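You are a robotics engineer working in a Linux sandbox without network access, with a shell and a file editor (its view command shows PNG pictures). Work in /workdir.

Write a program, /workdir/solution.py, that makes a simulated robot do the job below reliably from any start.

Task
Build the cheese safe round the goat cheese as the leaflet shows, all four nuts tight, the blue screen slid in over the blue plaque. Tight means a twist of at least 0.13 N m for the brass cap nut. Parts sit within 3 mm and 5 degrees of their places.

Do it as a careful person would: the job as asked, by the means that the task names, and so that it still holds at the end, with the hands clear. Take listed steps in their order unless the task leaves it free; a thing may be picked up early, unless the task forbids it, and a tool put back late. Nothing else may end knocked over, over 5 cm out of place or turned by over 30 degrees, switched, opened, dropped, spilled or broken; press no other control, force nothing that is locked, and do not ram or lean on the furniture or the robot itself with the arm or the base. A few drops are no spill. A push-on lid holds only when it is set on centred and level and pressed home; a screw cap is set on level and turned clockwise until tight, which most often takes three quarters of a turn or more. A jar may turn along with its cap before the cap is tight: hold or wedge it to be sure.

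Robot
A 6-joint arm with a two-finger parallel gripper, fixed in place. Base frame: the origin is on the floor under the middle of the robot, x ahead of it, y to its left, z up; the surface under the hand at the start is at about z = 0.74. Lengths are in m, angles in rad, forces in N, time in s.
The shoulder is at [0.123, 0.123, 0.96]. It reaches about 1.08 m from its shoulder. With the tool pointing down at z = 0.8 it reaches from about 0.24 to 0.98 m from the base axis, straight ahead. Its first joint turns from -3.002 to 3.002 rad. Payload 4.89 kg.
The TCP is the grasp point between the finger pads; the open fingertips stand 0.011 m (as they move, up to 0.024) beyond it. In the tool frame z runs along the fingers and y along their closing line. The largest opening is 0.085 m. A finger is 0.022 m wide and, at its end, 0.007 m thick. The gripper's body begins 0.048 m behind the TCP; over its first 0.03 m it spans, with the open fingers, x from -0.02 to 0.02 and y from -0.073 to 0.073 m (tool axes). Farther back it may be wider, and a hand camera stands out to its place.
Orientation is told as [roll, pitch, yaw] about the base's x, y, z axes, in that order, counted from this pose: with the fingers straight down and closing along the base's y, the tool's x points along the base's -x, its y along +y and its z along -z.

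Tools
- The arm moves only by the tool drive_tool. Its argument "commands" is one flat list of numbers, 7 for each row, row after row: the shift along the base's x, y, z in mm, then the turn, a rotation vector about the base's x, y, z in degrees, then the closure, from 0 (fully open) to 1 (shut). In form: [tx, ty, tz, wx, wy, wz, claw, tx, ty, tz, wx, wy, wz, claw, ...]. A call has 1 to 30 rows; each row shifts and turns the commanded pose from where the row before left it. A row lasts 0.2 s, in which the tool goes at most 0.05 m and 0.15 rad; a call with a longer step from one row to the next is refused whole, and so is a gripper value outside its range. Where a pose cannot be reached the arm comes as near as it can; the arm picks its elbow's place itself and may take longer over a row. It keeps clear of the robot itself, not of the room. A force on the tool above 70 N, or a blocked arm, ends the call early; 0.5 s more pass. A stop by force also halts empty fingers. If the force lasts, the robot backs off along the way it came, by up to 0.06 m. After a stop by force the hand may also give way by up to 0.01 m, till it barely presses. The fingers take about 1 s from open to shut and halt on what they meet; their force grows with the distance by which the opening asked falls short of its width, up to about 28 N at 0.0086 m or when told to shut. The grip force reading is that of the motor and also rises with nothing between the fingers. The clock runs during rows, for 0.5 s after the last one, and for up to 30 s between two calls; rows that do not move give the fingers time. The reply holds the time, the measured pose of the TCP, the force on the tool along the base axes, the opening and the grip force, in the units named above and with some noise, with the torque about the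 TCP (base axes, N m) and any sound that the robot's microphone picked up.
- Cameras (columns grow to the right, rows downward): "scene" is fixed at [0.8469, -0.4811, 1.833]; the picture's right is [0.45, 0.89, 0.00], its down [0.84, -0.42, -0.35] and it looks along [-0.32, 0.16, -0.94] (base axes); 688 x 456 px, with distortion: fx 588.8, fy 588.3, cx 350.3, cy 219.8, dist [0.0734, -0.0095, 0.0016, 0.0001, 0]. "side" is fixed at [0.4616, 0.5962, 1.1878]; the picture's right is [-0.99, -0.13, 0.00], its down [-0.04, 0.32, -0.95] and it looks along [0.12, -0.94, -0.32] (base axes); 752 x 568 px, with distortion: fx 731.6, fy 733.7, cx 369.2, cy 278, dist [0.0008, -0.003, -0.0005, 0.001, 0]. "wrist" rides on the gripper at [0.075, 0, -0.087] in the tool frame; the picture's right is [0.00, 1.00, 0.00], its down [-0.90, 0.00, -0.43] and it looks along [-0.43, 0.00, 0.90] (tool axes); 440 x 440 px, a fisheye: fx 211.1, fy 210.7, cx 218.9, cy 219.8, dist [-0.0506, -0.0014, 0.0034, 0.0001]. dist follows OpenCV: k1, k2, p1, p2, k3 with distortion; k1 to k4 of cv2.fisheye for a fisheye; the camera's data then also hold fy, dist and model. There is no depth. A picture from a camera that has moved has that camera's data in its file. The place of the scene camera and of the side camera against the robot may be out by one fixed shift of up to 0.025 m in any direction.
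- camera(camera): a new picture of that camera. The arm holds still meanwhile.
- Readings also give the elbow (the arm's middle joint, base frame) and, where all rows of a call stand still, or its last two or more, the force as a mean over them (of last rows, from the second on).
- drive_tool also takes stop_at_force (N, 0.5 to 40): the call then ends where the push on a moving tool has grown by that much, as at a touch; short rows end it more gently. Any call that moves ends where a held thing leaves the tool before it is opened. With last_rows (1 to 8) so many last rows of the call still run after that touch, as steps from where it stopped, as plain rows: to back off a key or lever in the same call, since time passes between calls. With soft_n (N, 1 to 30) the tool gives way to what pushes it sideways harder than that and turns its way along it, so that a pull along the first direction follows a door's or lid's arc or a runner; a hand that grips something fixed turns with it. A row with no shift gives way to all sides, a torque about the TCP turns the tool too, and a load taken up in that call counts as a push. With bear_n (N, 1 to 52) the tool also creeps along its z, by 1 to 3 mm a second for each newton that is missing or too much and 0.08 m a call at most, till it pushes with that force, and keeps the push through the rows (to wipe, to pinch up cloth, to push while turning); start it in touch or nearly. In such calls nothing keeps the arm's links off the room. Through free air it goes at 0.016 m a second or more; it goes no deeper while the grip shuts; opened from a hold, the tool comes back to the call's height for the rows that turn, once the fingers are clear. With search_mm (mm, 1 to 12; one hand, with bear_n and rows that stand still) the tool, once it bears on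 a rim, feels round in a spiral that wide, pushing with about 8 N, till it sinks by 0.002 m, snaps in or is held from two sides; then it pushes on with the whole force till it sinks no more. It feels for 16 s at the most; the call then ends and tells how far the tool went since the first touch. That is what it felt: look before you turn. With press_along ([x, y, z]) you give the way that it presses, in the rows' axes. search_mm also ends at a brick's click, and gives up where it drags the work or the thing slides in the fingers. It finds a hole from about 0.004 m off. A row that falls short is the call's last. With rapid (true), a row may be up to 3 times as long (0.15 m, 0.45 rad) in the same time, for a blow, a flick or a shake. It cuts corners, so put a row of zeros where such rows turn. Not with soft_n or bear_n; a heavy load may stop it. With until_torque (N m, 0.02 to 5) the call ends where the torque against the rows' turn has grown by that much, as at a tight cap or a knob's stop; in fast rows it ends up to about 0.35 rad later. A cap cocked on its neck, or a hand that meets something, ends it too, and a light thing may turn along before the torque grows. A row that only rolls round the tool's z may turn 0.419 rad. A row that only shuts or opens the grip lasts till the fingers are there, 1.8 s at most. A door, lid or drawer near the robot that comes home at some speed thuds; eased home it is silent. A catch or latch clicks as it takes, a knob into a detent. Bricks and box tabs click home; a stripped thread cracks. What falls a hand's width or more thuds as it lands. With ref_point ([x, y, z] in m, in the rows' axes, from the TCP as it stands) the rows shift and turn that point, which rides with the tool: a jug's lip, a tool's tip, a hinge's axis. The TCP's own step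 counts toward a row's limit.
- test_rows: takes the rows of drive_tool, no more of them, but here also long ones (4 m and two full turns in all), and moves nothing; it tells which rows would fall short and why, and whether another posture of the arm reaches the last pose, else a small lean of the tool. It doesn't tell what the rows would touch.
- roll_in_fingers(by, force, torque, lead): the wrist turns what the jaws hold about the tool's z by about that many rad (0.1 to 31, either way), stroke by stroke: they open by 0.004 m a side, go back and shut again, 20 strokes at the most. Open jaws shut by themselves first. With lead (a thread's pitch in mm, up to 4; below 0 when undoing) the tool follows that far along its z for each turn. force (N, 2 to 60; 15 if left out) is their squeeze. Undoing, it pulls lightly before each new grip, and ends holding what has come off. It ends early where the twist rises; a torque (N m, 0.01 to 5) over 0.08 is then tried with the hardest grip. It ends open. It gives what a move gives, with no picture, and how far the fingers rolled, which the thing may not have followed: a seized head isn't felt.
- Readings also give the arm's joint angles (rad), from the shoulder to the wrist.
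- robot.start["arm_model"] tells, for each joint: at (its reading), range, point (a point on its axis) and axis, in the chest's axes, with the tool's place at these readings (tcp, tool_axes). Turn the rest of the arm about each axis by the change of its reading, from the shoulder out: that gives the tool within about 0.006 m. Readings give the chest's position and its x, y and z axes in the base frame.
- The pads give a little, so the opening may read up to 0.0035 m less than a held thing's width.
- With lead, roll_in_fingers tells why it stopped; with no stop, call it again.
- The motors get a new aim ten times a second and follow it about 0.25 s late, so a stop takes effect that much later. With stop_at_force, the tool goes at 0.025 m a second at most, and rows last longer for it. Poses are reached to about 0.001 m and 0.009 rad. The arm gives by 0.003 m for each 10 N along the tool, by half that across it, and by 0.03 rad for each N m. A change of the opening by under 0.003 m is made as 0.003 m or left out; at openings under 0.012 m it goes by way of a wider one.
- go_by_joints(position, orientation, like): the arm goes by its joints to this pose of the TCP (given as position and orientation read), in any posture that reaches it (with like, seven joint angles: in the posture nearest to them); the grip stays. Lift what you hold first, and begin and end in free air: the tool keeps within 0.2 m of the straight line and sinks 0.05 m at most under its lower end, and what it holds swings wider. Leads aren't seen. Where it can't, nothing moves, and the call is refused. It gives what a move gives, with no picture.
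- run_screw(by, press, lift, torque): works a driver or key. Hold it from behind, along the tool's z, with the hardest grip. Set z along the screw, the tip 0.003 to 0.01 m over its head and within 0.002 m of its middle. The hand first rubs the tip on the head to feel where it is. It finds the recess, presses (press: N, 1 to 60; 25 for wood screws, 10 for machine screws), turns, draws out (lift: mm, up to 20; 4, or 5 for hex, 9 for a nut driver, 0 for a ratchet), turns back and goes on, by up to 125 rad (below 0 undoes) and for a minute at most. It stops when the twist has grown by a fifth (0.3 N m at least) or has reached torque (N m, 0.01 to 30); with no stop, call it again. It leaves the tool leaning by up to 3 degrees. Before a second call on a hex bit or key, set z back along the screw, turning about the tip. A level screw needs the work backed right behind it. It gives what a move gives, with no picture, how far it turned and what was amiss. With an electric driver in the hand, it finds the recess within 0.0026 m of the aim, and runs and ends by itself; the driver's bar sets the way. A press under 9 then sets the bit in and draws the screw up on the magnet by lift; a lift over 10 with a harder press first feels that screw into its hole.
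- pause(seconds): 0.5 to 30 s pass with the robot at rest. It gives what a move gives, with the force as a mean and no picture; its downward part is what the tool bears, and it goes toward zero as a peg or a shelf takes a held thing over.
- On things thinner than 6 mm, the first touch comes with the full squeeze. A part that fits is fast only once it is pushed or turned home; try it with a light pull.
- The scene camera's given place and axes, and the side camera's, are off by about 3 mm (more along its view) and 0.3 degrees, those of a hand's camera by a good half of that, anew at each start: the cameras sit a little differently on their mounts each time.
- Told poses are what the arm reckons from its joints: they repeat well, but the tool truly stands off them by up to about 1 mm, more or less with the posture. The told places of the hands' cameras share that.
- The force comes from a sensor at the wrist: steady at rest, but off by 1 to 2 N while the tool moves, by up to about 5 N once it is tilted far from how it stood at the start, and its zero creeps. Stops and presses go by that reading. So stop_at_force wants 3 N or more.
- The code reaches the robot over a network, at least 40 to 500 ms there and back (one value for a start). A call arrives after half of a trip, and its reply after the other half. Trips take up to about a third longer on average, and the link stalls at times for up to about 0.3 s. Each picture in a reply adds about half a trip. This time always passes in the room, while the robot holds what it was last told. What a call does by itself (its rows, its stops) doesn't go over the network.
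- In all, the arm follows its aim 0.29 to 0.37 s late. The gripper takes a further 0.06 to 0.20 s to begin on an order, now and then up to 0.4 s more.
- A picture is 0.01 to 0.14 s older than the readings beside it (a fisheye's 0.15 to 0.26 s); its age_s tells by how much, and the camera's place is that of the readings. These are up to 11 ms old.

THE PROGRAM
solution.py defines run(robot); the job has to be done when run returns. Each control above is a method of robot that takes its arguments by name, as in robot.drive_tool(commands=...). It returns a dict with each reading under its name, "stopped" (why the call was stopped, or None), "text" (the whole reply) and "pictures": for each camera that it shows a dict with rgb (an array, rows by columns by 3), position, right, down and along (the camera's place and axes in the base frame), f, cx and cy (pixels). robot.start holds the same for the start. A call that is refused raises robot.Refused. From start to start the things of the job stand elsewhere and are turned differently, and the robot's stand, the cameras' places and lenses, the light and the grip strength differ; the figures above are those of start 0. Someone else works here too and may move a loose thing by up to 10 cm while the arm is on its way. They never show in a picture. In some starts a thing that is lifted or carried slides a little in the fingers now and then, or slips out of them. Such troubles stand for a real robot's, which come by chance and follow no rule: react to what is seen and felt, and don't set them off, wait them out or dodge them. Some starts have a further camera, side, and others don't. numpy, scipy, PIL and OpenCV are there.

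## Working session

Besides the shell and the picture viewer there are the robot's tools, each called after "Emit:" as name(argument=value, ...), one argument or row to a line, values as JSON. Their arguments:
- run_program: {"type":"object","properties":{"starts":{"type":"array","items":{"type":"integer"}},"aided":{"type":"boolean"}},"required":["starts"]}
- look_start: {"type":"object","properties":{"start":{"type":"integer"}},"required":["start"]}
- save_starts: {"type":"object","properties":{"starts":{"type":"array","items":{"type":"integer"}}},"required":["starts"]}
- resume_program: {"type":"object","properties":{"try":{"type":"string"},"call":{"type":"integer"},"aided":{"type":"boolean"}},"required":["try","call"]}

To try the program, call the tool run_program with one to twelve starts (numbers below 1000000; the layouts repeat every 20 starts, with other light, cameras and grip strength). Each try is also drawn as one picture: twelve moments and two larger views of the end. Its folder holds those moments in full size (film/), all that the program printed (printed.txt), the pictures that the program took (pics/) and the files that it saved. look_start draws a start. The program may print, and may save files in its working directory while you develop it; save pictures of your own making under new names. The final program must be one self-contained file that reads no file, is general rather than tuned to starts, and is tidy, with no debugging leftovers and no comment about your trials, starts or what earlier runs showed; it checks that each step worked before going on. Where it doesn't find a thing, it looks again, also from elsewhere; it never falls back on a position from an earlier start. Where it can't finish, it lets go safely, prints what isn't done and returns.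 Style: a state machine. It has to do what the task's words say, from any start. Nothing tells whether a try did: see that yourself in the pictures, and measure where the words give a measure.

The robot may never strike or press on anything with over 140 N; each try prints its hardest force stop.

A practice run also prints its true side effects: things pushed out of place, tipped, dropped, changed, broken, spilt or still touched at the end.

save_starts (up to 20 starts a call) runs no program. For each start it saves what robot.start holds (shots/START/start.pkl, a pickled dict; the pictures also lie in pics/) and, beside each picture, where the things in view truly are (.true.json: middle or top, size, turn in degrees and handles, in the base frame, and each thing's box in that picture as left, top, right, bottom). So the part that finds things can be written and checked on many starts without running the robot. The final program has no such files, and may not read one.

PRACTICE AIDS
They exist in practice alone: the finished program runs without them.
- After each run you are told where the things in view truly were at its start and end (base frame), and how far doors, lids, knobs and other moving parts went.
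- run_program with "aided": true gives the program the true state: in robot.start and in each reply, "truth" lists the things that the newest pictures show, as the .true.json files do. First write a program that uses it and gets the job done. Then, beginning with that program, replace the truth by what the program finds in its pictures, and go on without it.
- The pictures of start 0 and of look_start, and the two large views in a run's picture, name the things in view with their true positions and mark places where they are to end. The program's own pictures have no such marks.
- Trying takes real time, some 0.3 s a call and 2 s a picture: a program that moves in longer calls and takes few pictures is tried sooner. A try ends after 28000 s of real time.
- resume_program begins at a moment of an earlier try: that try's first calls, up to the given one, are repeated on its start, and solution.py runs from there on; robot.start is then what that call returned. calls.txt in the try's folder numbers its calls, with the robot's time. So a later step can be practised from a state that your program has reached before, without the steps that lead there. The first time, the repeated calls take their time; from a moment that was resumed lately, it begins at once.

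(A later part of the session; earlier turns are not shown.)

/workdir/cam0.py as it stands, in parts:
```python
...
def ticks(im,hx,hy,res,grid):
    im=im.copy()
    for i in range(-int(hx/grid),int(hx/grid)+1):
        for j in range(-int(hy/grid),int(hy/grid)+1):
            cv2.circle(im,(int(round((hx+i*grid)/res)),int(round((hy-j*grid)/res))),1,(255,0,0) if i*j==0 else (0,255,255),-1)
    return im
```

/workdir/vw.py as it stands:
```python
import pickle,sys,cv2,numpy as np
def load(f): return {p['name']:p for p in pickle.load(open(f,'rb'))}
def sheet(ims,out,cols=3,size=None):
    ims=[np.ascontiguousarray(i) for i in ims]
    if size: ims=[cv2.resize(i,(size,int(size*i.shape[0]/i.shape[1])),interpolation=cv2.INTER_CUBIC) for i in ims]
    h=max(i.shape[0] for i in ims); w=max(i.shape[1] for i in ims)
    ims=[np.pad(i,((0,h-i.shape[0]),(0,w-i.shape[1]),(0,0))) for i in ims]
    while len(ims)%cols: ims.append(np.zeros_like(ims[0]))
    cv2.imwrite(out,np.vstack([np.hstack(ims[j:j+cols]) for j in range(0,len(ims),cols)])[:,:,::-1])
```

View /workdir/v/a.png

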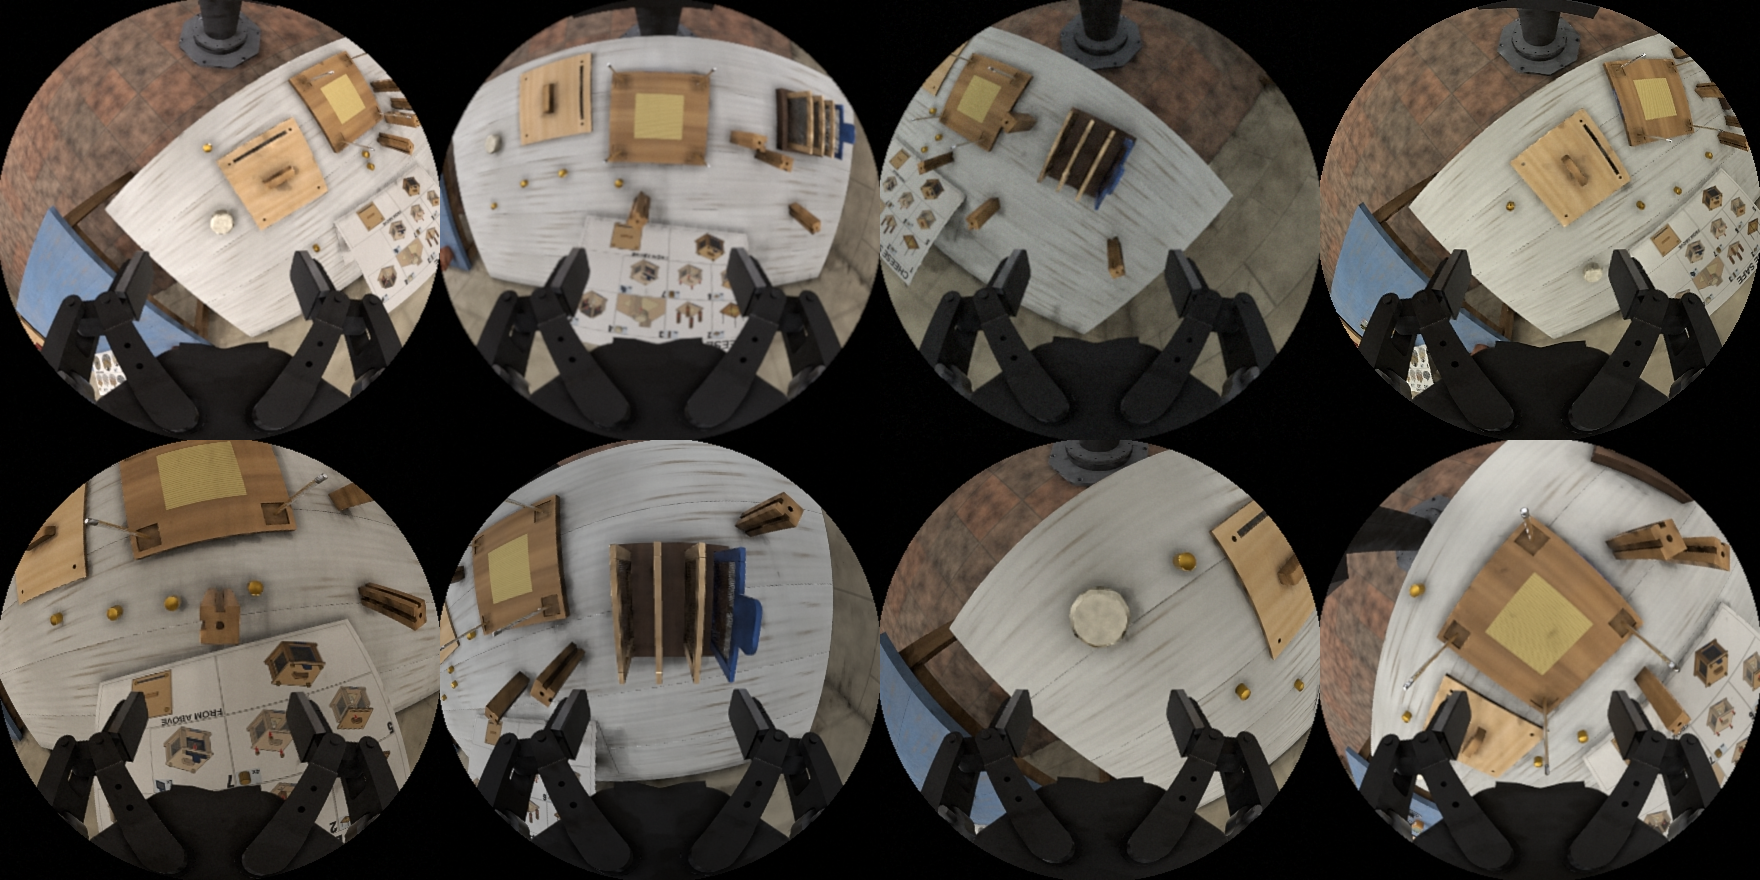

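```bash
cd /workdir; mkdir -p src; cat > src/10_geometry.py <<'E'
import itertools

import cv2
import numpy as np
from scipy import ndimage
from scipy.spatial import ConvexHull
from scipy.spatial.transform import Rotation

MM = 0.001
DEG = np.pi / 180
QUARTER = np.pi / 2
UP = np.array([0.0, 0.0, 1.0])


# ---------------------------------------------------------------- rigid poses (4 x 4)

def pose(place=(0, 0, 0), turn=(0, 0, 0)):
    """The pose with this origin and this rotation vector."""
    matrix = np.eye(4)
    matrix[:3, :3] = cv2.Rodrigues(np.array(turn, float))[0]
    matrix[:3, 3] = place
    return matrix


def level(x, y, z, yaw=0.0):
    return pose((x, y, z), (0, 0, yaw))


def inverse(matrix):
    result = np.eye(4)
    result[:3, :3] = matrix[:3, :3].T
    result[:3, 3] = -matrix[:3, :3].T @ matrix[:3, 3]
    return result


def carry(matrix, points):
    return np.asarray(points, float) @ matrix[:3, :3].T + matrix[:3, 3]


def shifted(matrix, by):
    return pose(by) @ matrix


def turn_of(matrix):
    return Rotation.from_matrix(matrix[:3, :3]).as_rotvec()


def yaw_of(matrix):
    """The heading of a pose's y axis less a quarter turn; holds for the tool pointing down too."""
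    return np.arctan2(-matrix[0, 1], matrix[1, 1])


def tilt_of(matrix):
    return np.arccos(np.clip(matrix[2, 2], -1, 1))


def wrap(angle, period=2 * np.pi):
    return (angle + period / 2) % period - period / 2


def bearing(place):
    return np.arctan2(place[1], place[0])


def heading(angle):
    return np.array([np.cos(angle), np.sin(angle), 0.0])


def unit(vectors):
    return vectors / (np.linalg.norm(vectors, axis=-1, keepdims=True) + 1e-12)


def apart(a, b):
    """The distance of two poses in plan view."""
    return np.linalg.norm(a[:2, 3] - b[:2, 3])


DOWN = pose(turn=(0, np.pi, 0))


def tool_down(place, yaw):
    return level(*place, yaw) @ DOWN


# ---------------------------------------------------------------- shapes

class Solid:
    """A convex body: its bounding planes and its edges."""

    def __init__(self, points):
        self.points = np.asarray(points, float)
        hull = ConvexHull(self.points)
        self.planes, face = np.unique(np.round(hull.equations, 7) + 0.0, axis=0, return_inverse=True)
        face = face.ravel()
        ends, sides = [], []
        for i, j in itertools.product(range(len(face)), range(3)):
            other = hull.neighbors[i, j]
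            if other > i and face[i] != face[other]:
                ends.append(self.points[np.delete(hull.simplices[i], j)])
                sides.append((face[i], face[other]))
        self.ends, self.sides = np.array(ends), np.array(sides)

    def outline(self, eye):
        """The edges that bound the body as seen from the eye."""
        front = self.planes[:, :3] @ eye + self.planes[:, 3] > 0
        return self.ends[front[self.sides[:, 0]] != front[self.sides[:, 1]]]

    def hides(self, eye, points, grow=0.0):
        """Which of the lines from the eye to these points pass through the body."""
        start = self.planes[:, :3] @ eye + self.planes[:, 3] - grow
        slope = (points - eye) @ self.planes[:, :3].T
        cut = -start / np.where(np.abs(slope) < 1e-12, 1e-12, slope)
        enter = np.where(slope < 0, cut, 0).max(axis=1)
        leave = np.where(slope >= 0, cut, 1).min(axis=1)
        return enter < np.minimum(leave, 1)

    def distance(self, points):
        """A lower bound of the points' distances from the body, negative inside."""
        return (points @ self.planes[:, :3].T + self.planes[:, 3]).max(axis=1)


def box(xs, ys, zs):
    """A box between these limits, in mm."""
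    return Solid(np.array(list(itertools.product(xs, ys, zs))) * MM)


def turned(*rings, corners=16):
    """A body of revolution from (radius, height) pairs, in mm."""
    angles = np.arange(corners) * 2 * np.pi / corners
    return Solid(np.array([(r * np.cos(a), r * np.sin(a), z) for r, z in rings for a in angles]) * MM)


def polygon(corners, z, contrast):
    """Edges round a level patch whose corners run anticlockwise, in mm."""
    points = np.array([(x, y, z) for x, y in corners]) * MM
    return [(a, b, contrast) for a, b in zip(points, np.roll(points, -1, axis=0))]


def rectangle(x, y, half_x, half_y, z, contrast):
    signs = ((-1, -1), (1, -1), (1, 1), (-1, 1))
    return polygon([(x + i * half_x, y + j * half_y) for i, j in signs], z, contrast)


def circle(x, y, radius, z, contrast):
    angles = np.arange(12) * np.pi / 6
    return polygon(zip(x + 1.03 * radius * np.cos(angles), y + 1.03 * radius * np.sin(angles)), z, contrast)


class Shape:
    """Convex bodies, the contrast of their outline, and further edges on their top faces."""

    def __init__(self, solids, contrast=None, marks=()):
        self.solids, self.contrast, self.marks = solids, contrast, list(marks)
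        self.points = np.vstack([solid.points for solid in solids])
E
cat > src/30_vision.py <<'E'

# ---------------------------------------------------------------- pictures

CONTRASTS = {
    'dark': (-0.33, -0.33, -0.33),
    'wood': (1.0, 0.0, -1.0),
    'straw': (-0.5, 1.0, -0.5),
    'brass': (0.6, 0.4, -1.0),
    'blue': (-1.0, 0.0, 1.0),
    'any': (0.0, 0.0, 0.0),
}


class View:
    """A picture with its camera. A hand picture also knows the tool's pose and the fingers' opening."""

    def __init__(self, picture, opening=None, mount=MOUNT, white=None):
        self.lens = np.array([picture['f'], picture.get('fy', picture['f'])])
        self.middle = np.array([picture['cx'], picture['cy']])
        self.dist = np.zeros(5)
        self.dist[:len(picture.get('dist', ()))] = picture.get('dist', ())
        self.fisheye = picture.get('model') == 'fisheye'
        self.camera = np.eye(4)
        axes = np.array([picture['right'], picture['down'], picture['along']], float).T
        self.camera[:3, :3] = Rotation.from_matrix(axes).as_matrix()
        self.camera[:3, 3] = picture['position']
        self.screens = []
        self.tool = None
        if opening is not None:
            self.tool = self.camera @ inverse(MOUNT)
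            self.camera = self.tool @ mount
            self.screens = [(gripper_shape(opening), self.tool)]
        raw = np.asarray(picture['rgb'], np.float32)
        self.white, brightness = table_white(raw, white)
        self.rgb = raw / (self.white * brightness).astype(np.float32)
        self.size = np.array(raw.shape[1::-1])

    @property
    def eye(self):
        return self.camera[:3, 3]

    def pixels(self, local):
        """The pixels of points given in the camera's frame."""
        k = self.dist
        if self.fisheye:
            radius = np.hypot(local[..., 0], local[..., 1]) + 1e-12
            angle = np.arctan2(radius, local[..., 2])
            square = np.minimum(angle, 1.6) ** 2
            gain = angle / radius * (1 + square * (k[0] + square * (k[1] + square * (k[2] + square * k[3]))))
            return local[..., :2] * gain[..., None] * self.lens + self.middle
        x, y = (np.clip(local[..., i] / np.maximum(local[..., 2], 1e-6), -1.5, 1.5) for i in (0, 1))
        square = x * x + y * y
        gain = 1 + square * (k[0] + square * (k[1] + square * k[4]))
        flat = np.stack([x * gain + 2 * k[2] * x * y + k[3] * (square + 2 * x * x),
                         y * gain + 2 * k[3] * x * y + k[2] * (square + 2 * y * y)], axis=-1)
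        return flat * self.lens + self.middle

    def project(self, points):
        return self.pixels(carry(inverse(self.camera), points))

    def framed(self, pixels, margin=4):
        if self.fisheye:
            return np.linalg.norm(pixels - (self.size - 1) / 2, axis=-1) < self.size[0] / 2 - margin
        return np.all((pixels > margin) & (pixels < self.size - 1 - margin), axis=-1)

    def sees(self, points, others=(), grow=1.5 * MM):
        """Which points lie in the picture and are hidden neither by the hand nor by these (shape, pose)."""
        flat = np.reshape(points, (-1, 3))
        seen = self.framed(self.project(flat))
        for shape, where in self.screens + list(others):
            back = inverse(where)
            eye, local = carry(back, self.eye), carry(back, flat[seen])
            hidden = np.zeros(len(local), bool)
            for solid in shape.solids:
                hidden |= solid.hides(eye, local, grow)
            seen[np.flatnonzero(seen)[hidden]] = False
        return seen.reshape(np.shape(points)[:-1])

    def colours(self, points):
        return sample(self.rgb, self.project(points))


def sample(image, pixels, how=cv2.INTER_LINEAR):
    flat = np.reshape(pixels, (-1, 2)).astype(np.float32)
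    count = len(flat)
    grid = np.pad(flat, ((0, 1024 - count % 1024), (0, 0))).reshape(-1, 1024, 2)
    values = cv2.remap(image, grid[..., 0], grid[..., 1], how, borderMode=cv2.BORDER_REPLICATE)
    return values.reshape((-1,) + image.shape[2:])[:count].reshape(np.shape(pixels)[:-1] + image.shape[2:])


def table_white(raw, white=None):
    """The colour cast and the brightness of the pale table top in a picture."""
    pixels = cv2.blur(raw, (5, 5))[::3, ::3].reshape(-1, 3) + 1.0
    shade = pixels / (1.0 if white is None else white)
    pale = (shade.max(axis=1) - shade.min(axis=1) < 0.2 * shade.max(axis=1)) & (shade.mean(axis=1) > 70)
    if pale.sum() < 50:
        return (np.ones(3) if white is None else white), 170.0
    pixels = pixels[pale]
    bright = pixels[pixels.mean(axis=1) >= np.percentile(pixels.mean(axis=1), 50)]
    if white is None:
        white = np.median(bright / bright.mean(axis=1, keepdims=True), axis=0)
    return white, np.median(bright.mean(axis=1))


# ---------------------------------------------------------------- fitting shapes to edges

class Edges:
    """Points along the edges of a shape that a view should show, in the shape's frame."""

    def __init__(self, view, shape, where, others=(), spacing=2.5):
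        self.view = view
        eye = carry(inverse(where), view.eye)
        lines = [(a, b, contrast, np.cross(UP, b - a), False) for a, b, contrast in shape.marks if eye[2] > a[2]]
        for solid in shape.solids if shape.contrast else ():
            middle = solid.points.mean(axis=0)
            for a, b in solid.outline(eye):
                across = np.cross(b - a, a - eye)
                lines.append((a, b, shape.contrast, across * np.sign(across @ (middle - a)), True))
        rows = []
        for a, b, contrast, inward, is_outline in lines:
            length = np.linalg.norm(np.diff(view.project(carry(where, [a, b])), axis=0))
            count = int(np.clip(length / spacing + 0.5, 1, 60))
            trim = min(0.4, 1.5 / max(length, 1e-6)) if count > 2 else 0.0
            for share in trim + (1 - 2 * trim) * (np.arange(count) + 0.5) / count:
                rows.append([*(a + share * (b - a)), *unit(b - a), *unit(inward), *CONTRASTS[contrast], is_outline])
        rows = np.array(rows).reshape(-1, 13)
        points, inward, is_outline = rows[:, :3], rows[:, 6:9], rows[:, 12:] > 0
        keep = view.sees(carry(where, points), others)
        outside = points - inward * 0.3 * MM
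        probe = np.where(is_outline, eye + 3 * (outside - eye), points + UP * 0.3 * MM)
        for solid in shape.solids:
            keep &= ~solid.hides(eye, probe)
        rows = rows[keep]
        self.points, self.along, self.inward, self.contrast = rows[:, :3], rows[:, 3:6], rows[:, 6:9], rows[:, 9:12]

    def lay(self, local):
        """The points' pixels and inward normals, with the shape at this pose in the camera's frame."""
        stack = np.array([self.points, self.points + self.along * 1e-4, self.points + self.inward * 1e-4])
        pixels, ahead, within = self.view.pixels(carry(local, stack))
        normals = unit((ahead - pixels)[:, ::-1] * (-1, 1))
        return pixels, normals * np.sign(np.sum(normals * (within - pixels), axis=1, keepdims=True))

    def steps(self, pixels, normals, offsets):
        """How strongly the picture steps the expected way at these offsets along the normals."""
        sideways = np.array([-1.0, 0.0, 1.0])[:, None, None, None] * (normals[:, ::-1] * (-1, 1))[:, None]
        places = pixels[:, None] + offsets[:, None] * normals[:, None] + sideways
        half = 0.75 * normals[:, None]
        change = (sample(self.view.rgb, places + half, cv2.INTER_CUBIC)
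                  - sample(self.view.rgb, places - half, cv2.INTER_CUBIC)).mean(axis=0)
        signed = np.einsum('noc,nc->no', change, self.contrast)
        return np.where(self.contrast.any(axis=1)[:, None], signed, np.linalg.norm(change, axis=2) * 0.6)

    def match(self, local, reach):
        """The nearest strong edge to each point: its pixel, the normal and a weight."""
        pixels, normals = self.lay(local)
        offsets = np.arange(-reach - 0.5, reach + 0.75, 0.5)
        steps = self.steps(pixels, normals, offsets)
        inner = steps[:, 1:-1]
        peaks = (inner >= steps[:, :-2]) & (inner > steps[:, 2:])
        ranking = np.where(peaks, inner, 0) * np.exp(-0.5 * (offsets[1:-1] / reach) ** 2)
        best, rows = ranking.argmax(axis=1) + 1, np.arange(len(pixels))
        before, top, after = steps[rows, best - 1], steps[rows, best], steps[rows, best + 1]
        fine = np.clip(0.5 * (before - after) / np.minimum(before - 2 * top + after, -1e-6), -0.5, 0.5)
        weights = np.clip((top - 0.015) / 0.05, 0, 1) * (ranking.max(axis=1) > 0)
        return pixels + (offsets[best] + 0.5 * fine)[:, None] * normals, normals, weights

    def score(self, local):
        """The mean evidence for the edges with the shape at this pose."""
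        pixels, normals = self.lay(local)
        steps = self.steps(pixels, normals, np.array([-1.0, 0.0, 1.0])).max(axis=1)
        return np.mean(np.clip(steps / 0.12, -0.3, 1))


def adjust(edge_sets, locals_of, spreads, reaches=(5, 3, 2, 1.5), start=None):
    """Fits parameters to edges.

    locals_of(values) gives each set's pose in its camera's frame; the values are drawn to zero as
    far as their spreads allow. Returns the values and the share of edge points that were met.
    """
    spreads = np.asarray(spreads, float)
    values = np.zeros(len(spreads)) if start is None else np.array(start, float)
    if sum(len(edges.points) for edges in edge_sets) < 6:
        return values, 0.0
    for reach in reaches:
        matches = [edges.match(local, reach) if len(edges.points) else None
                   for edges, local in zip(edge_sets, locals_of(values))]
        weights = np.concatenate([match[2] for match in matches if match])

        def misses(trial):
            return np.concatenate([np.sum((edges.view.pixels(carry(local, edges.points)) - match[0]) * match[1], axis=1)
                                   for edges, local, match in zip(edge_sets, locals_of(trial), matches) if match])

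        errors = misses(values)
        slopes = np.array([(misses(values + step) - errors) / 1e-5 for step in np.eye(len(values)) * 1e-5]).T
        change = np.zeros(len(values))
        for scale in (0.6 * reach, 0.4 * reach, 0.3 * reach, 0.3 * reach):
            trust = weights / (1 + ((errors + slopes @ change) / scale) ** 2) ** 2
            change = -np.linalg.solve(slopes.T @ (slopes * trust[:, None]) + np.diag(spreads ** -2),
                                      slopes.T @ (errors * trust) + values * spreads ** -2)
        values = values + change
    return values, np.mean((weights > 0.2) & (np.abs(misses(values)) < 1.0))


ON_TABLE = (20 * MM, 20 * MM, 1e-6, 1e-6, 1e-6, 0.3)


def fit(views, shape, where, spreads=ON_TABLE, others=(), reaches=(5, 3, 2)):
    """Refines a pose by shifts along and turns about its own axes. Returns it with the share of edges met."""
    values = None

    def moved(trial):
        return where @ pose(trial[:3], trial[3:])

    for stage in (reaches, (1.5, 1.5)):
        now = where if values is None else moved(values)
        edge_sets = [Edges(view, shape, now, others) for view in views]
        values, share = adjust(edge_sets, lambda trial: [inverse(view.camera) @ moved(trial) for view in views],
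                               spreads, stage, values)
    return moved(values), share
E
cat > src/20_parts.py <<'E'

# ---------------------------------------------------------------- the kit (mm, each part from the middle of its underside)

TABLE = 0.74
PITCH = 80
CORNERS = ((-1, -1), (1, -1), (1, 1), (-1, 1))

BASE = Shape([box((-104, 104), (-104, 104), (0, 16))], 'wood', rectangle(0, 0, 50, 50, 16.5, 'straw'))

MOUNT = pose((0.075, 0, -0.087)) @ pose(turn=(0, -0.4444, 0)) @ pose(turn=(0, 0, QUARTER))


def fingertip(opening):
    """How far the fingertips stand beyond the TCP at this opening."""
    return -0.033 + np.sqrt(0.057 ** 2 - (opening / 2 - 0.006) ** 2)


def gripper_shape(opening):
    half, tip = opening / 2 / MM, fingertip(opening) / MM
    solids = [box((-20, 20), (-40, 40), (-100, -46))]
    for side in (-1, 1):
        solids.append(box((-11, 11), (side * half, side * (half + 13)), (tip - 42, tip)))
        links = [(half, tip - 38), (half + 28, tip - 42), (61 + half / 3.5, -62), (61 + half / 3.5, -95), (6, -70)]
        solids.append(Solid([(x * MM, side * y * MM, z * MM) for y, z in links for x in (-19, 19)]))
    return Shape(solids)
E
cat > build.sh <<'E'
#!/bin/bash
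cd /workdir; cat src/[0-9]*.py > core.py
E
chmod +x build.sh; ./build.sh; cat > dev.py <<'E'
import pickle,cv2,numpy as np,time
from core import *
from vw import load,sheet
def overlay(view,items,scale=3,crop=None,others=()):
    im=np.clip(view.rgb*190,0,255).astype(np.uint8)
    im=cv2.resize(im,None,fx=scale,fy=scale,interpolation=cv2.INTER_CUBIC)
    allp=[]
    for shape,where in items:
        e=Edges(view,shape,where,others)
        if not len(e.points): continue
        px,n=e.lay(inverse(view.camera)@where); allp.append(px)
        for p in px: cv2.circle(im,tuple(np.round((p+0.5)*scale-0.5).astype(int).tolist()),1,(0,255,0),-1)
    if crop and allp:
        p=np.vstack(allp); lo=np.maximum((p.min(0)-crop)*scale,0).astype(int); hi=((p.max(0)+crop)*scale).astype(int)
        im=im[lo[1]:hi[1],lo[0]:hi[0]]
    return im
def things(S):
    seen=[]
    for p in S.values():
        for x in p['read'].get('truth',[]):
            if not any(x['name']==y['name'] and np.linalg.norm(np.subtract(x['centre'],y['centre']))<0.003 for y in seen): seen.append(x)
    return seen
def tp(x,z=None): return level(x['centre'][0],x['centre'][1],x['foot_top_z'][0] if z is None else z,x['yaw']*DEG)
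E
python3 -c "
from dev import *
Ms=[]
for s in range(10):
    S=load(f'runs/004_start{s}/shots.pkl')
    for n,p in S.items():
        if n=='scene': continue
        v=View(p); pos,ori,_=p['pose']
        T=np.eye(4); T[:3,:3]=Rotation.from_euler('xyz',ori).as_matrix(); T[:3,3]=pos; T=T@DOWN
        M=inverse(MOUNT)@inverse(T)@v.camera; Ms.append([*(inverse(T)@v.camera)[:3,3],*turn_of(M)])
    Ms_=np.array(Ms[-15:]); print(s,np.round(Ms_.mean(0),5),np.round(Ms_.std(0),5), v.white)
print(np.mean(Ms,0))
"
```

```text
0 [ 7.458e-02  7.000e-05 -8.717e-02 -8.200e-04  4.200e-04  5.000e-04] [0.00045 0.00049 0.00018 0.00079 0.0008  0.00098] [1.0577703 1.0036376 0.9385606]
1 [ 0.07497 -0.00034 -0.08722 -0.00017 -0.00026  0.00046] [0.00042 0.00035 0.00023 0.00064 0.00074 0.00077] [1.0469913  0.99937063 0.95350194]
2 [ 0.07491  0.00025 -0.08722 -0.00187  0.00083 -0.00202] [0.00035 0.00035 0.00019 0.00114 0.00091 0.00046] [1.0127902 1.0168183 0.9702419]
3 [ 7.535e-02 -7.000e-05 -8.733e-02 -5.000e-04  1.000e-04 -9.900e-04] [0.00033 0.0003  0.00029 0.00146 0.00081 0.00079] [1.0218612  0.99858    0.97937757]
4 [ 0.0752   0.0005  -0.08704  0.00023 -0.00064  0.00102] [0.00046 0.00037 0.0002  0.00072 0.00115 0.00065] [1.0050225  1.0164192  0.97838056]
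5 [ 7.551e-02 -1.600e-04 -8.709e-02 -1.800e-04  2.500e-04  1.000e-05] [0.00038 0.00033 0.00026 0.00089 0.00084 0.00078] [1.0267779  1.0088172  0.96427006]
6 [ 7.539e-02 -1.500e-04 -8.718e-02  7.000e-05 -8.100e-04  4.800e-04] [0.00036 0.00031 0.00013 0.00069 0.00057 0.00072] [1.0431279 1.0242608 0.9320914]
7 [ 7.519e-02  4.400e-04 -8.718e-02 -1.150e-03  7.000e-04  3.000e-05] [4.10e-04 3.90e-04 8.00e-05 7.90e-04 1.08e-03 8.30e-04] [1.0660963 1.0083578 0.9258077]
8 [ 0.07526  0.00042 -0.08724 -0.00036 -0.00095 -0.00011] [0.00049 0.0005  0.00016 0.00107 0.00116 0.00118] [1.0040827 1.0029402 0.9929552]
9 [ 7.465e-02  1.400e-04 -8.719e-02  3.300e-04  5.000e-05 -8.000e-05] [0.00039 0.0005  0.00017 0.00073 0.00091 0.00097] [1.0344828  1.0130023  0.95265335]
[ 7.51094645e-02  1.29288628e-04 -8.71798085e-02 -4.55594175e-04
  1.69356557e-06 -5.40753492e-05]
```

```bash
cd /workdir; python3 -c "
from dev import *
np.set_printoptions(suppress=True,linewidth=200)
for s in (2,5):
    S=load(f'runs/004_start{s}/shots.pkl')
    for n,p in S.items():
        if n=='scene': continue
        v=View(p,0.085); pos,ori,j=p['pose']
        T=np.eye(4); T[:3,:3]=Rotation.from_euler('xyz',ori).as_matrix(); T[:3,3]=pos; T=T@DOWN
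        d=(v.tool[:3,3]-T[:3,3])*1000
        print(s,n,np.round(d,2),np.round(T[:3,:3].T@d,2),np.round(turn_of(v.tool@inverse(T))*1000,1),ori,pos)
"
```

```text
2 first [ 0.67 -0.06 -0.25] [-0.21  0.65  0.25] [-1.1 -1.2  3.2] [-0.003, -0.002, -1.351] [0.13, -0.584, 1.1201]
2 survey0 [0.64 0.35 0.34] [ 0.06  0.73 -0.33] [-1.3 -0.8  1.6] [0.004, 0.005, -1.159] [0.2573, -0.5946, 1.1196]
2 survey1 [0.42 0.21 0.4 ] [-0.22  0.42 -0.4 ] [-0.8 -2.7  1.8] [0.0, 0.0, -0.616] [0.5299, -0.372, 1.1209]
2 survey2 [ 0.49 -0.23  0.25] [-0.5  -0.2  -0.25] [-1.5 -1.5  1.4] [0.0, -0.007, -0.065] [0.6467, -0.0407, 1.1201]
2 calhigh [0.9  0.01 0.47] [-0.7   0.57 -0.48] [-1.8 -2.4  2.8] [-0.002, 0.002, -0.663] [0.4482, -0.3151, 1.0596]
2 cal0 [0.68 0.03 0.25] [ 0.66 -0.15 -0.25] [-0.4 -1.3  3. ] [0.0, -0.002, 2.972] [0.4483, -0.3159, 0.9306]
2 cal1 [0.92 0.03 0.17] [ 0.18  0.9  -0.17] [-1.1 -0.7  2.2] [0.0, 0.004, -1.735] [0.4482, -0.3148, 0.9311]
2 cal2 [0.62 0.36 0.52] [-0.55  0.45 -0.52] [-0.9 -2.1  2.7] [0.0, 0.002, -0.166] [0.4482, -0.3145, 0.9294]
2 cal3 [ 0.43 -0.16  0.18] [ 0.08 -0.45 -0.18] [ 0.5 -1.7  0.8] [0.0, -0.003, 1.402] [0.4483, -0.3142, 0.9307]
2 post0 [0.71 0.27 0.07] [-0.59  0.48 -0.07] [-0.2 -1.6  1.9] [-0.009, -0.002, -0.311] [0.6753, -0.5169, 0.9297]
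2 post1 [ 0.28 -0.09  0.62] [-0.29  0.02 -0.63] [-0.7 -1.9  1.9] [0.003, 0.003, -0.374] [0.6473, -0.2244, 0.9293]
2 post2 [ 0.87 -0.06  0.22] [-0.75  0.44 -0.22] [-2.2 -1.6  2.6] [-0.003, 0.005, -0.597] [0.6958, -0.4607, 0.9303]
2 post3 [0.8  0.32 0.46] [-0.41  0.76 -0.45] [-0.8 -1.2  2.3] [0.007, -0.002, -0.698] [0.5394, -0.1787, 0.9305]
2 rack [0.49 0.03 0.89] [-0.4   0.27 -0.9 ] [-2.  -2.6  2. ] [-0.003, 0.002, -0.539] [0.7413, -0.1367, 0.9601]
2 roof [0.66 0.05 0.39] [-0.55  0.37 -0.39] [-1.6 -1.5  1.5] [-0.003, 0.009, -0.52] [0.2837, -0.5611, 0.9297]
2 cheese [0.77 0.26 0.43] [ 0.11  0.8  -0.43] [-2.3 -0.5  2.5] [-0.003, 0.002, -1.384] [0.1398, -0.7349, 0.86]
2 nut0 [0.77 0.78 0.26] [ 0.32  1.05 -0.26] [-1.2 -2.4  3.3] [0.0, 0.0, -1.074] [0.4106, -0.7597, 0.9196]
2 nut1 [0.72 0.21 0.2 ] [-0.34  0.67 -0.2 ] [-2.1 -2.7  1.9] [0.0, 0.002, -0.812] [0.5213, -0.5509, 0.9206]
5 first [-0.87  0.08  0.15] [ 0.87 -0.1  -0.14] [ 0.9 -0.1 -1.1] [0.0, 0.002, -0.213] [0.5358, -0.1144, 1.12]
5 survey2 [-0.66  0.23 -0.03] [0.68 0.16 0.02] [ 1.7  0.2 -0.3] [0.0, -0.004, -0.101] [0.716, -0.0732, 1.1197]
5 survey1 [-0.51  0.29  0.05] [ 0.58 -0.08 -0.05] [0.2 0.7 1.7] [0.002, 0.0, -0.653] [0.5716, -0.4371, 1.1197]
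5 survey0 [-0.53  0.31  0.59] [ 0.49 -0.39 -0.59] [-0.7  1.2  1.2] [0.0, 0.007, -1.201] [0.2599, -0.6717, 1.1195]
5 calhigh [-0.78  0.45 -0.18] [ 0.85 -0.29  0.18] [ 0.6 -0.1  1.1] [-0.005, -0.002, -0.854] [0.5076, -0.3874, 1.0604]
5 cal0 [-0.55  0.43  0.49] [-0.61 -0.34 -0.49] [ 2.   0.2 -0.1] [0.0, -0.006, 2.988] [0.5073, -0.388, 0.9309]
5 cal1 [-0.71  0.56  0.  ] [ 0.44 -0.79  0.  ] [ 1.   0.3 -1.2] [-0.002, 0.003, -1.723] [0.5075, -0.3863, 0.9297]
5 cal2 [-0.83  0.64  0.15] [ 0.92  0.5  -0.15] [ 1.7  0.1 -0.7] [0.005, 0.003, -0.157] [0.5067, -0.3878, 0.9296]
5 cal3 [-0.44  0.24  0.36] [-0.17  0.48 -0.36] [ 1.6  0.6 -0.9] [0.002, -0.002, 1.417] [0.5072, -0.3867, 0.9297]
5 post0 [-0.16  0.31  0.17] [ 0.35 -0.01 -0.17] [-1.4 -0.7 -0.2] [0.005, 0.002, -1.114] [0.6445, -0.3165, 0.9295]
5 post1 [-0.45  0.46 -0.01] [0.64 0.04 0.01] [1.1 0.5 0.6] [0.0, -0.005, -0.733] [0.6906, -0.5201, 0.9302]
5 post2 [-0.81  0.45 -0.43] [ 0.9  -0.22  0.44] [ 0.8 -0.6  0.5] [-0.002, 0.007, -0.752] [0.9059, -0.2367, 0.9306]
5 post3 [-0.39  0.55 -0.25] [0.48 0.48 0.25] [ 1.2 -0.2  0.5] [-0.003, 0.002, -0.171] [0.7378, -0.3013, 0.9304]
5 rack [-0.68  0.11  0.1 ] [ 0.68 -0.14 -0.1 ] [ 0.6 -0.9 -0.1] [0.0, 0.006, -0.37] [0.7392, -0.1348, 0.9601]
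5 roof [-0.73  0.06 -0.2 ] [ 0.57 -0.46  0.2 ] [0.2 0.7 0.7] [0.002, -0.002, -0.768] [0.3734, -0.6054, 0.93]
5 cheese [-0.47  0.53  0.23] [ 0.6  -0.38 -0.23] [-1.4 -0.3  0.4] [0.0, -0.003, -1.407] [0.1273, -0.7425, 0.8596]
5 nut0 [-0.83  0.31  0.24] [ 0.83 -0.32 -0.24] [-0.9 -0.9 -0.6] [0.002, 0.002, -0.723] [0.366, -0.3214, 0.9202]
5 nut1 [-0.46  0.26  0.33] [ 0.5  -0.16 -0.33] [ 1.1 -0.2 -0. ] [-0.002, -0.005, -0.831] [0.5762, -0.6268, 0.9203]
```

```bash
cd /workdir; sed -i 's/^MOUNT = .*/MOUNT = pose((0.0751, 0, -0.0872)) @ pose(turn=(0, -0.4444, 0)) @ pose(turn=(0, 0, QUARTER))/' src/20_parts.py; ./build.sh; cat > t_cal.py <<'E'
from dev import *
np.set_printoptions(suppress=True,linewidth=200,precision=2)
def calib(pics,base,shape,use_read=False):
    vals=None
    for stage in ((6,4,3),(2,1.5,1.5)):
        mount=MOUNT if vals is None else MOUNT@pose(vals[:3],vals[3:6])
        now=base if vals is None else base@level(vals[6],vals[7],0,vals[8])
        views=[View(p,0.085,mount) for p in pics]
        if use_read:
            for v,p in zip(views,pics): v.tool=readpose(p); v.camera=v.tool@mount
        E=[Edges(v,shape,now) for v in views]
        vals,share=adjust(E,lambda t:[inverse(v.tool@MOUNT@pose(t[:3],t[3:6]))@base@level(t[6],t[7],0,t[8]) for v in views],[2*MM]*3+[0.003]*3+[0.02,0.02,0.2],stage,vals)
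    return vals,share
def readpose(p):
    pos,ori,j=p['pose']; T=np.eye(4); T[:3,:3]=Rotation.from_euler('xyz',ori).as_matrix(); T[:3,3]=pos; return T@DOWN
if __name__=='__main__':
  out={}
  for s in range(10):
    S=load(f'runs/004_start{s}/shots.pkl'); T=things(S)
    base=tp([x for x in T if x['name']=='cheese safe base'][0])
    for ur in (False,True):
        names=['cal0','cal1','cal2','cal3','calhigh']
        t0=time.time(); vals,share=calib([S[n] for n in names],base,BASE,ur); t0=time.time()-t0
        mount=MOUNT@pose(vals[:3],vals[3:6]); b=base@level(vals[6],vals[7],0,vals[8])
        res=[]
        for n in names+['survey0','survey1','survey2']:
            v=View(S[n],0.085,mount)
            if ur: v.camera=readpose(S[n])@mount
            w,sh=fit([v],BASE,b); res.append([*((w[:2,3]-b[:2,3])*1000),wrap(yaw_of(w)-yaw_of(b))*1000])
        res=np.array(res)
        print(s,ur,vals*1000,'%.2f %.1fs'%(share,t0),'rms cal',np.sqrt((res[:5]**2).mean(0)),'sur',np.sqrt((res[5:]**2).mean(0)))
        if not ur: out[s]=(mount,b)
  pickle.dump(out,open('cal004.pkl','wb'))
E
python3 t_cal.py
```

```text
0 False [ 1.6  -0.36  3.25 -1.54  3.2   1.31 -0.6   0.84 -6.65] 0.99 0.3s rms cal [0.13 0.07 0.56] sur [0.73 1.21 0.52]
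0 True [ 1.65 -0.66  3.25 -2.68  3.46  1.4  -0.19  0.06 -6.44] 0.99 0.2s rms cal [0.26 0.2  1.14] sur [0.72 0.87 0.81]
1 False [-1.28 -0.87  1.74  0.25 -0.47 -0.02 -0.32 -0.68 -4.07] 1.00 0.2s rms cal [0.11 0.11 0.85] sur [0.94 0.69 0.8 ]
1 True [-1.81 -1.6   1.67 -2.1   1.17  0.81  0.31 -0.48 -3.95] 0.99 0.2s rms cal [0.22 0.1  0.75] sur [1.46 1.17 0.88]
2 False [ 1.35 -0.73  3.54 -0.58  2.57  0.91  1.25  0.59 12.18] 0.98 0.2s rms cal [0.11 0.12 1.44] sur [1.09 1.23 1.64]
2 True [ 1.56 -1.24  3.45 -2.91  2.29  0.78  0.43  0.02  9.93] 0.98 0.2s rms cal [0.24 0.16 1.26] sur [1.34 1.57 1.27]
3 False [ 0.78  1.23  1.22 -0.48  1.74  0.7  -0.98 -0.21 -3.24] 0.99 0.2s rms cal [0.07 0.11 1.15] sur [0.32 2.35 1.49]
3 True [ 1.22  0.84  1.04 -2.2   0.67 -0.02 -1.16  0.25 -3.29] 0.99 0.2s rms cal [0.15 0.1  0.85] sur [0.4  2.27 1.31]
4 False [ 1.66 -0.04 -1.99 -1.86 -1.48 -1.05  0.74  0.6   0.76] 0.96 0.2s rms cal [0.1  0.21 0.64] sur [0.61 0.91 0.84]
4 True [ 1.44 -0.09 -1.9  -2.25 -0.78 -0.68  0.04  0.08  2.32] 0.96 0.2s rms cal [0.13 0.16 0.72] sur [0.48 0.8  0.64]
5 False [ 0.17 -0.52  1.19 -1.01  1.47  0.7   0.85  0.23 -8.54] 1.00 0.2s rms cal [0.1  0.13 0.63] sur [0.98 0.48 2.26]
5 True [ 0.25 -0.65  1.14 -1.48  1.19  0.46 -0.22  0.22 -7.88] 1.00 0.2s rms cal [0.07 0.12 1.08] sur [0.86 0.74 2.26]
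6 False [-0.14 -0.45  2.2  -1.81 -0.39 -0.17 -0.22 -0.17 -1.59] 0.99 0.2s rms cal [0.08 0.11 0.63] sur [0.78 0.09 1.29]
6 True [-0.19 -0.05  2.36 -1.   -0.59 -0.25  0.37  0.31 -0.51] 0.99 0.2s rms cal [0.07 0.06 0.84] sur [0.86 0.37 1.64]
7 False [ 1.92 -0.5   2.78 -1.   -0.25 -0.52 -1.19 -0.03 -9.34] 0.99 0.2s rms cal [0.04 0.05 0.7 ] sur [0.42 0.27 1.89]
7 True [  1.32  -0.92   2.77  -2.94   1.22   0.28  -0.3   -0.01 -10.12] 0.99 0.2s rms cal [0.09 0.1  0.48] sur [0.7  0.37 2.34]
8 False [-0.27  0.48  3.05 -0.85  2.2   1.06  0.39  0.22  2.91] 1.00 0.2s rms cal [0.08 0.11 0.48] sur [0.7  0.4  0.98]
8 True [-0.14 -0.01  2.96 -3.06  1.24  0.48  0.51  0.64  3.74] 1.00 0.2s rms cal [0.21 0.11 1.12] sur [0.97 0.69 1.03]
9 False [ 0.18 -0.64 -1.4  -2.18  0.11  0.06 -0.71  0.4  -4.99] 1.00 0.2s rms cal [0.06 0.15 0.42] sur [0.73 0.24 1.62]
9 True [-0.44 -0.6  -1.32 -2.45  1.83  0.87 -0.12  0.18 -4.85] 1.00 0.2s rms cal [0.16 0.15 0.55] sur [0.37 0.6  3.63]
```

```bash
cd /workdir; cat > t1.py <<'E'
from dev import *
from cam0 import ticks
mount,b=pickle.load(open('cal004.pkl','rb'))[0]
S=load('runs/003_start0/shots.pkl'); T=things(S)
def rect(v,where,hx,hz,res,grid):
    xs=np.arange(-hx,hx+1e-9,res); zs=np.arange(hz,-hz-1e-9,-res)
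    X=np.stack(np.broadcast_arrays(xs[None],0*xs[None],zs[:,None]),-1)
    return ticks(np.clip(sample(v.rgb,v.project(carry(where,X)),cv2.INTER_CUBIC)*200,0,255).astype(np.uint8),hx,hz,res,grid)
g=lambda n:[x for x in T if x['name']==n]
V=lambda n:View(S[n],0.085,mount)
ims=[rect(V('h0'),tp(g('blue sliding screen')[0])@level(0,0.003,0.085),0.085,0.085,0.0003,0.01),
 rect(V('r0'),tp(g('slotted roof board')[0])@level(0,-0.008,0.02),0.045,0.045,0.00016,0.005),
 rect(V('n0'),level(0.179,-0.54,0.75,-136*DEG),0.02,0.02,0.00007,0.005),
 rect(V('b0'),b@level(0,-0.104,0.01),0.06,0.06,0.00021,0.005),
 rect(V('b1'),b@level(0.08,-0.08,0.14),0.025,0.025,0.00009,0.005),
 rect(V('r0'),tp(g('slotted roof board')[0])@level(0.07,-0.102,0.0),0.045,0.045,0.00016,0.005)]
sheet(ims,'v/a.png',3)
E
python3 t1.py
```

```text
(no output)
```

View /workdir/v/a.png

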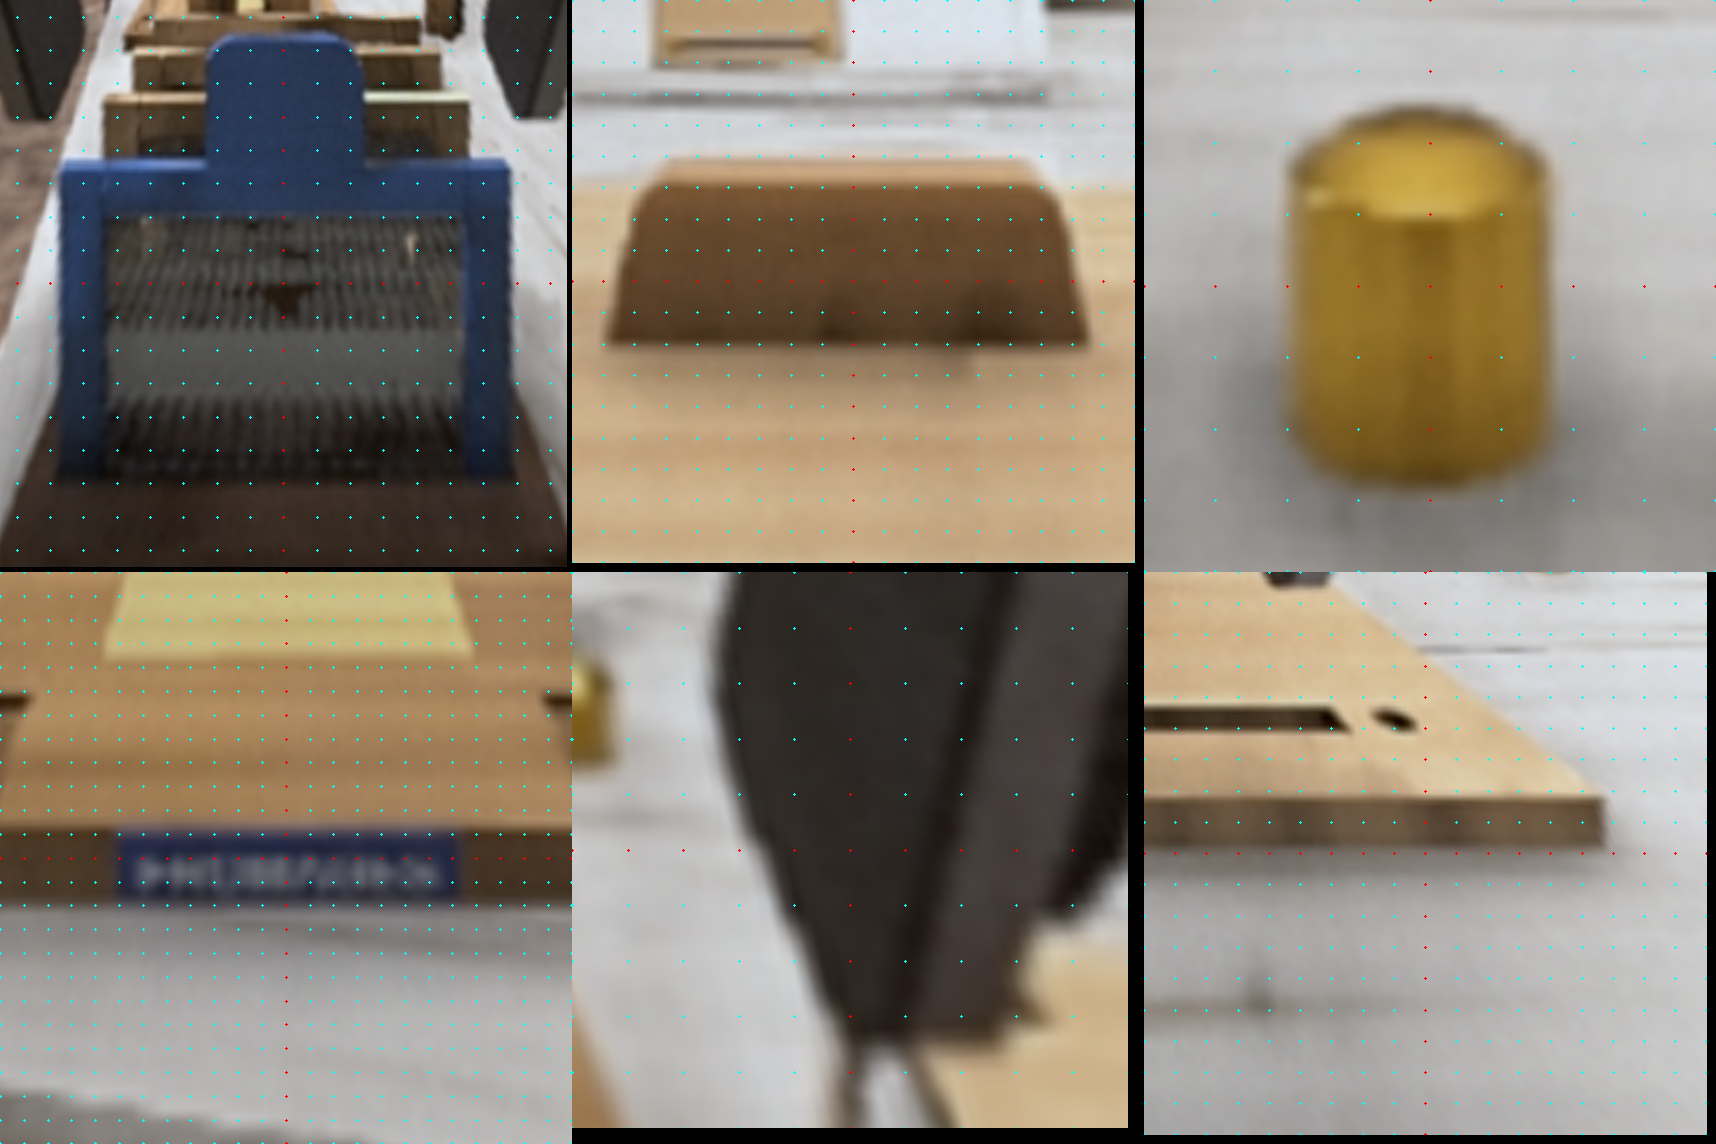

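```bash
cd /workdir; cat > t2.py <<'E'
from dev import *
np.set_printoptions(suppress=True,linewidth=200,precision=2)
MAT=Shape(BASE.solids,None,rectangle(0,0,50,50,16,'straw'))
OUT=Shape(BASE.solids,'wood')
SOCK=Shape(BASE.solids,None,sum([rectangle(80*i,80*j,16,16,16,'dark') for i,j in CORNERS],[]))
R=[]
def sc(s,z): 
    M=np.diag([1+s,1+s,1,1.]); M[2,3]=z; return M
for s in range(10):
    S=load(f'runs/004_start{s}/shots.pkl'); mount0,base=pickle.load(open('cal004.pkl','rb'))[s]
    names=['cal0','cal1','cal2','cal3','calhigh']
    views=[View(S[n],0.085,mount0) for n in names]
    E=[Edges(v,sh,base) for sh in (MAT,OUT,SOCK) for v in views]
    def loc(t):
        return [inverse(v.tool@MOUNT@pose(t[:3],t[3:6]))@base@level(t[6],t[7],0,t[8])@sc(t[9+k],t[12]+(t[13] if k==0 else 0)) for k in range(3) for v in views]
    d=inverse(MOUNT)@mount0
    vals,share=adjust(E,loc,[2*MM]*3+[0.003]*3+[0.02,0.02,0.2]+[0.05]*3+[0.005,0.003],(3,3,2,1.5,1.5),[*d[:3,3],*turn_of(d)]+[0]*8)
    print(s,vals*1000,share); R.append(vals*1000)
print(np.mean(R,0),np.std(R,0))
E
python3 t2.py
```

```text
0 [ 1.63  0.73  1.1  -1.64  3.16  1.29 -0.01 -0.04  0.06  3.19 -1.89  1.12  2.9   0.77] 0.9590340664079344
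1 [-1.22 -0.21  0.13  0.26 -0.64 -0.1  -0.03  0.   -0.06  4.24  0.51  3.1   1.57  0.99] 0.9653679653679653
2 [ 1.47  0.5   0.79 -0.78  2.23  0.69 -0.02 -0.04 -0.17  5.73 -0.67  3.29  3.22  0.8 ] 0.9559395248380129
3 [ 0.82  1.34  0.65 -0.81  1.66  0.66  0.   -0.01  0.55  5.61 -0.68  3.48  0.75  0.93] 0.9532669839896148
4 [ 1.83 -0.57 -0.36 -2.04 -1.94 -1.3  -0.03 -0.01 -0.1   0.59 -5.04 -1.05 -0.32  0.34] 0.9361609094884128
5 [ 0.24  0.31  0.5  -0.5   1.36  0.63 -0.01 -0.01 -0.04 -0.45 -4.88 -1.32  2.18  0.97] 0.95703125
6 [-0.06  0.41  0.52 -1.78 -0.57 -0.28 -0.01 -0.02  0.1   1.79 -0.81  1.88  2.09  0.4 ] 0.9663357790246008
7 [ 1.94  0.36  0.52 -1.41 -0.28 -0.56  0.01 -0.04  0.05  2.43  0.38  3.06  2.37  0.68] 0.9670995670995671
8 [-0.28  1.45  1.03 -0.83  2.25  1.05  0.   -0.01  0.15  2.28 -0.47  2.39  2.34  0.9 ] 0.965322930212397
9 [ 0.08 -0.75 -0.49 -1.68  0.4   0.22  0.01 -0.01 -0.07 -0.75 -2.28  0.33 -0.35  0.85] 0.9621739130434782
[ 0.64  0.36  0.44 -1.12  0.76  0.23 -0.01 -0.02  0.05  2.47 -1.58  1.63  1.67  0.76] [1.01 0.69 0.51 0.67 1.53 0.75 0.02 0.01 0.19 2.17 1.87 1.7  1.19 0.22]
```

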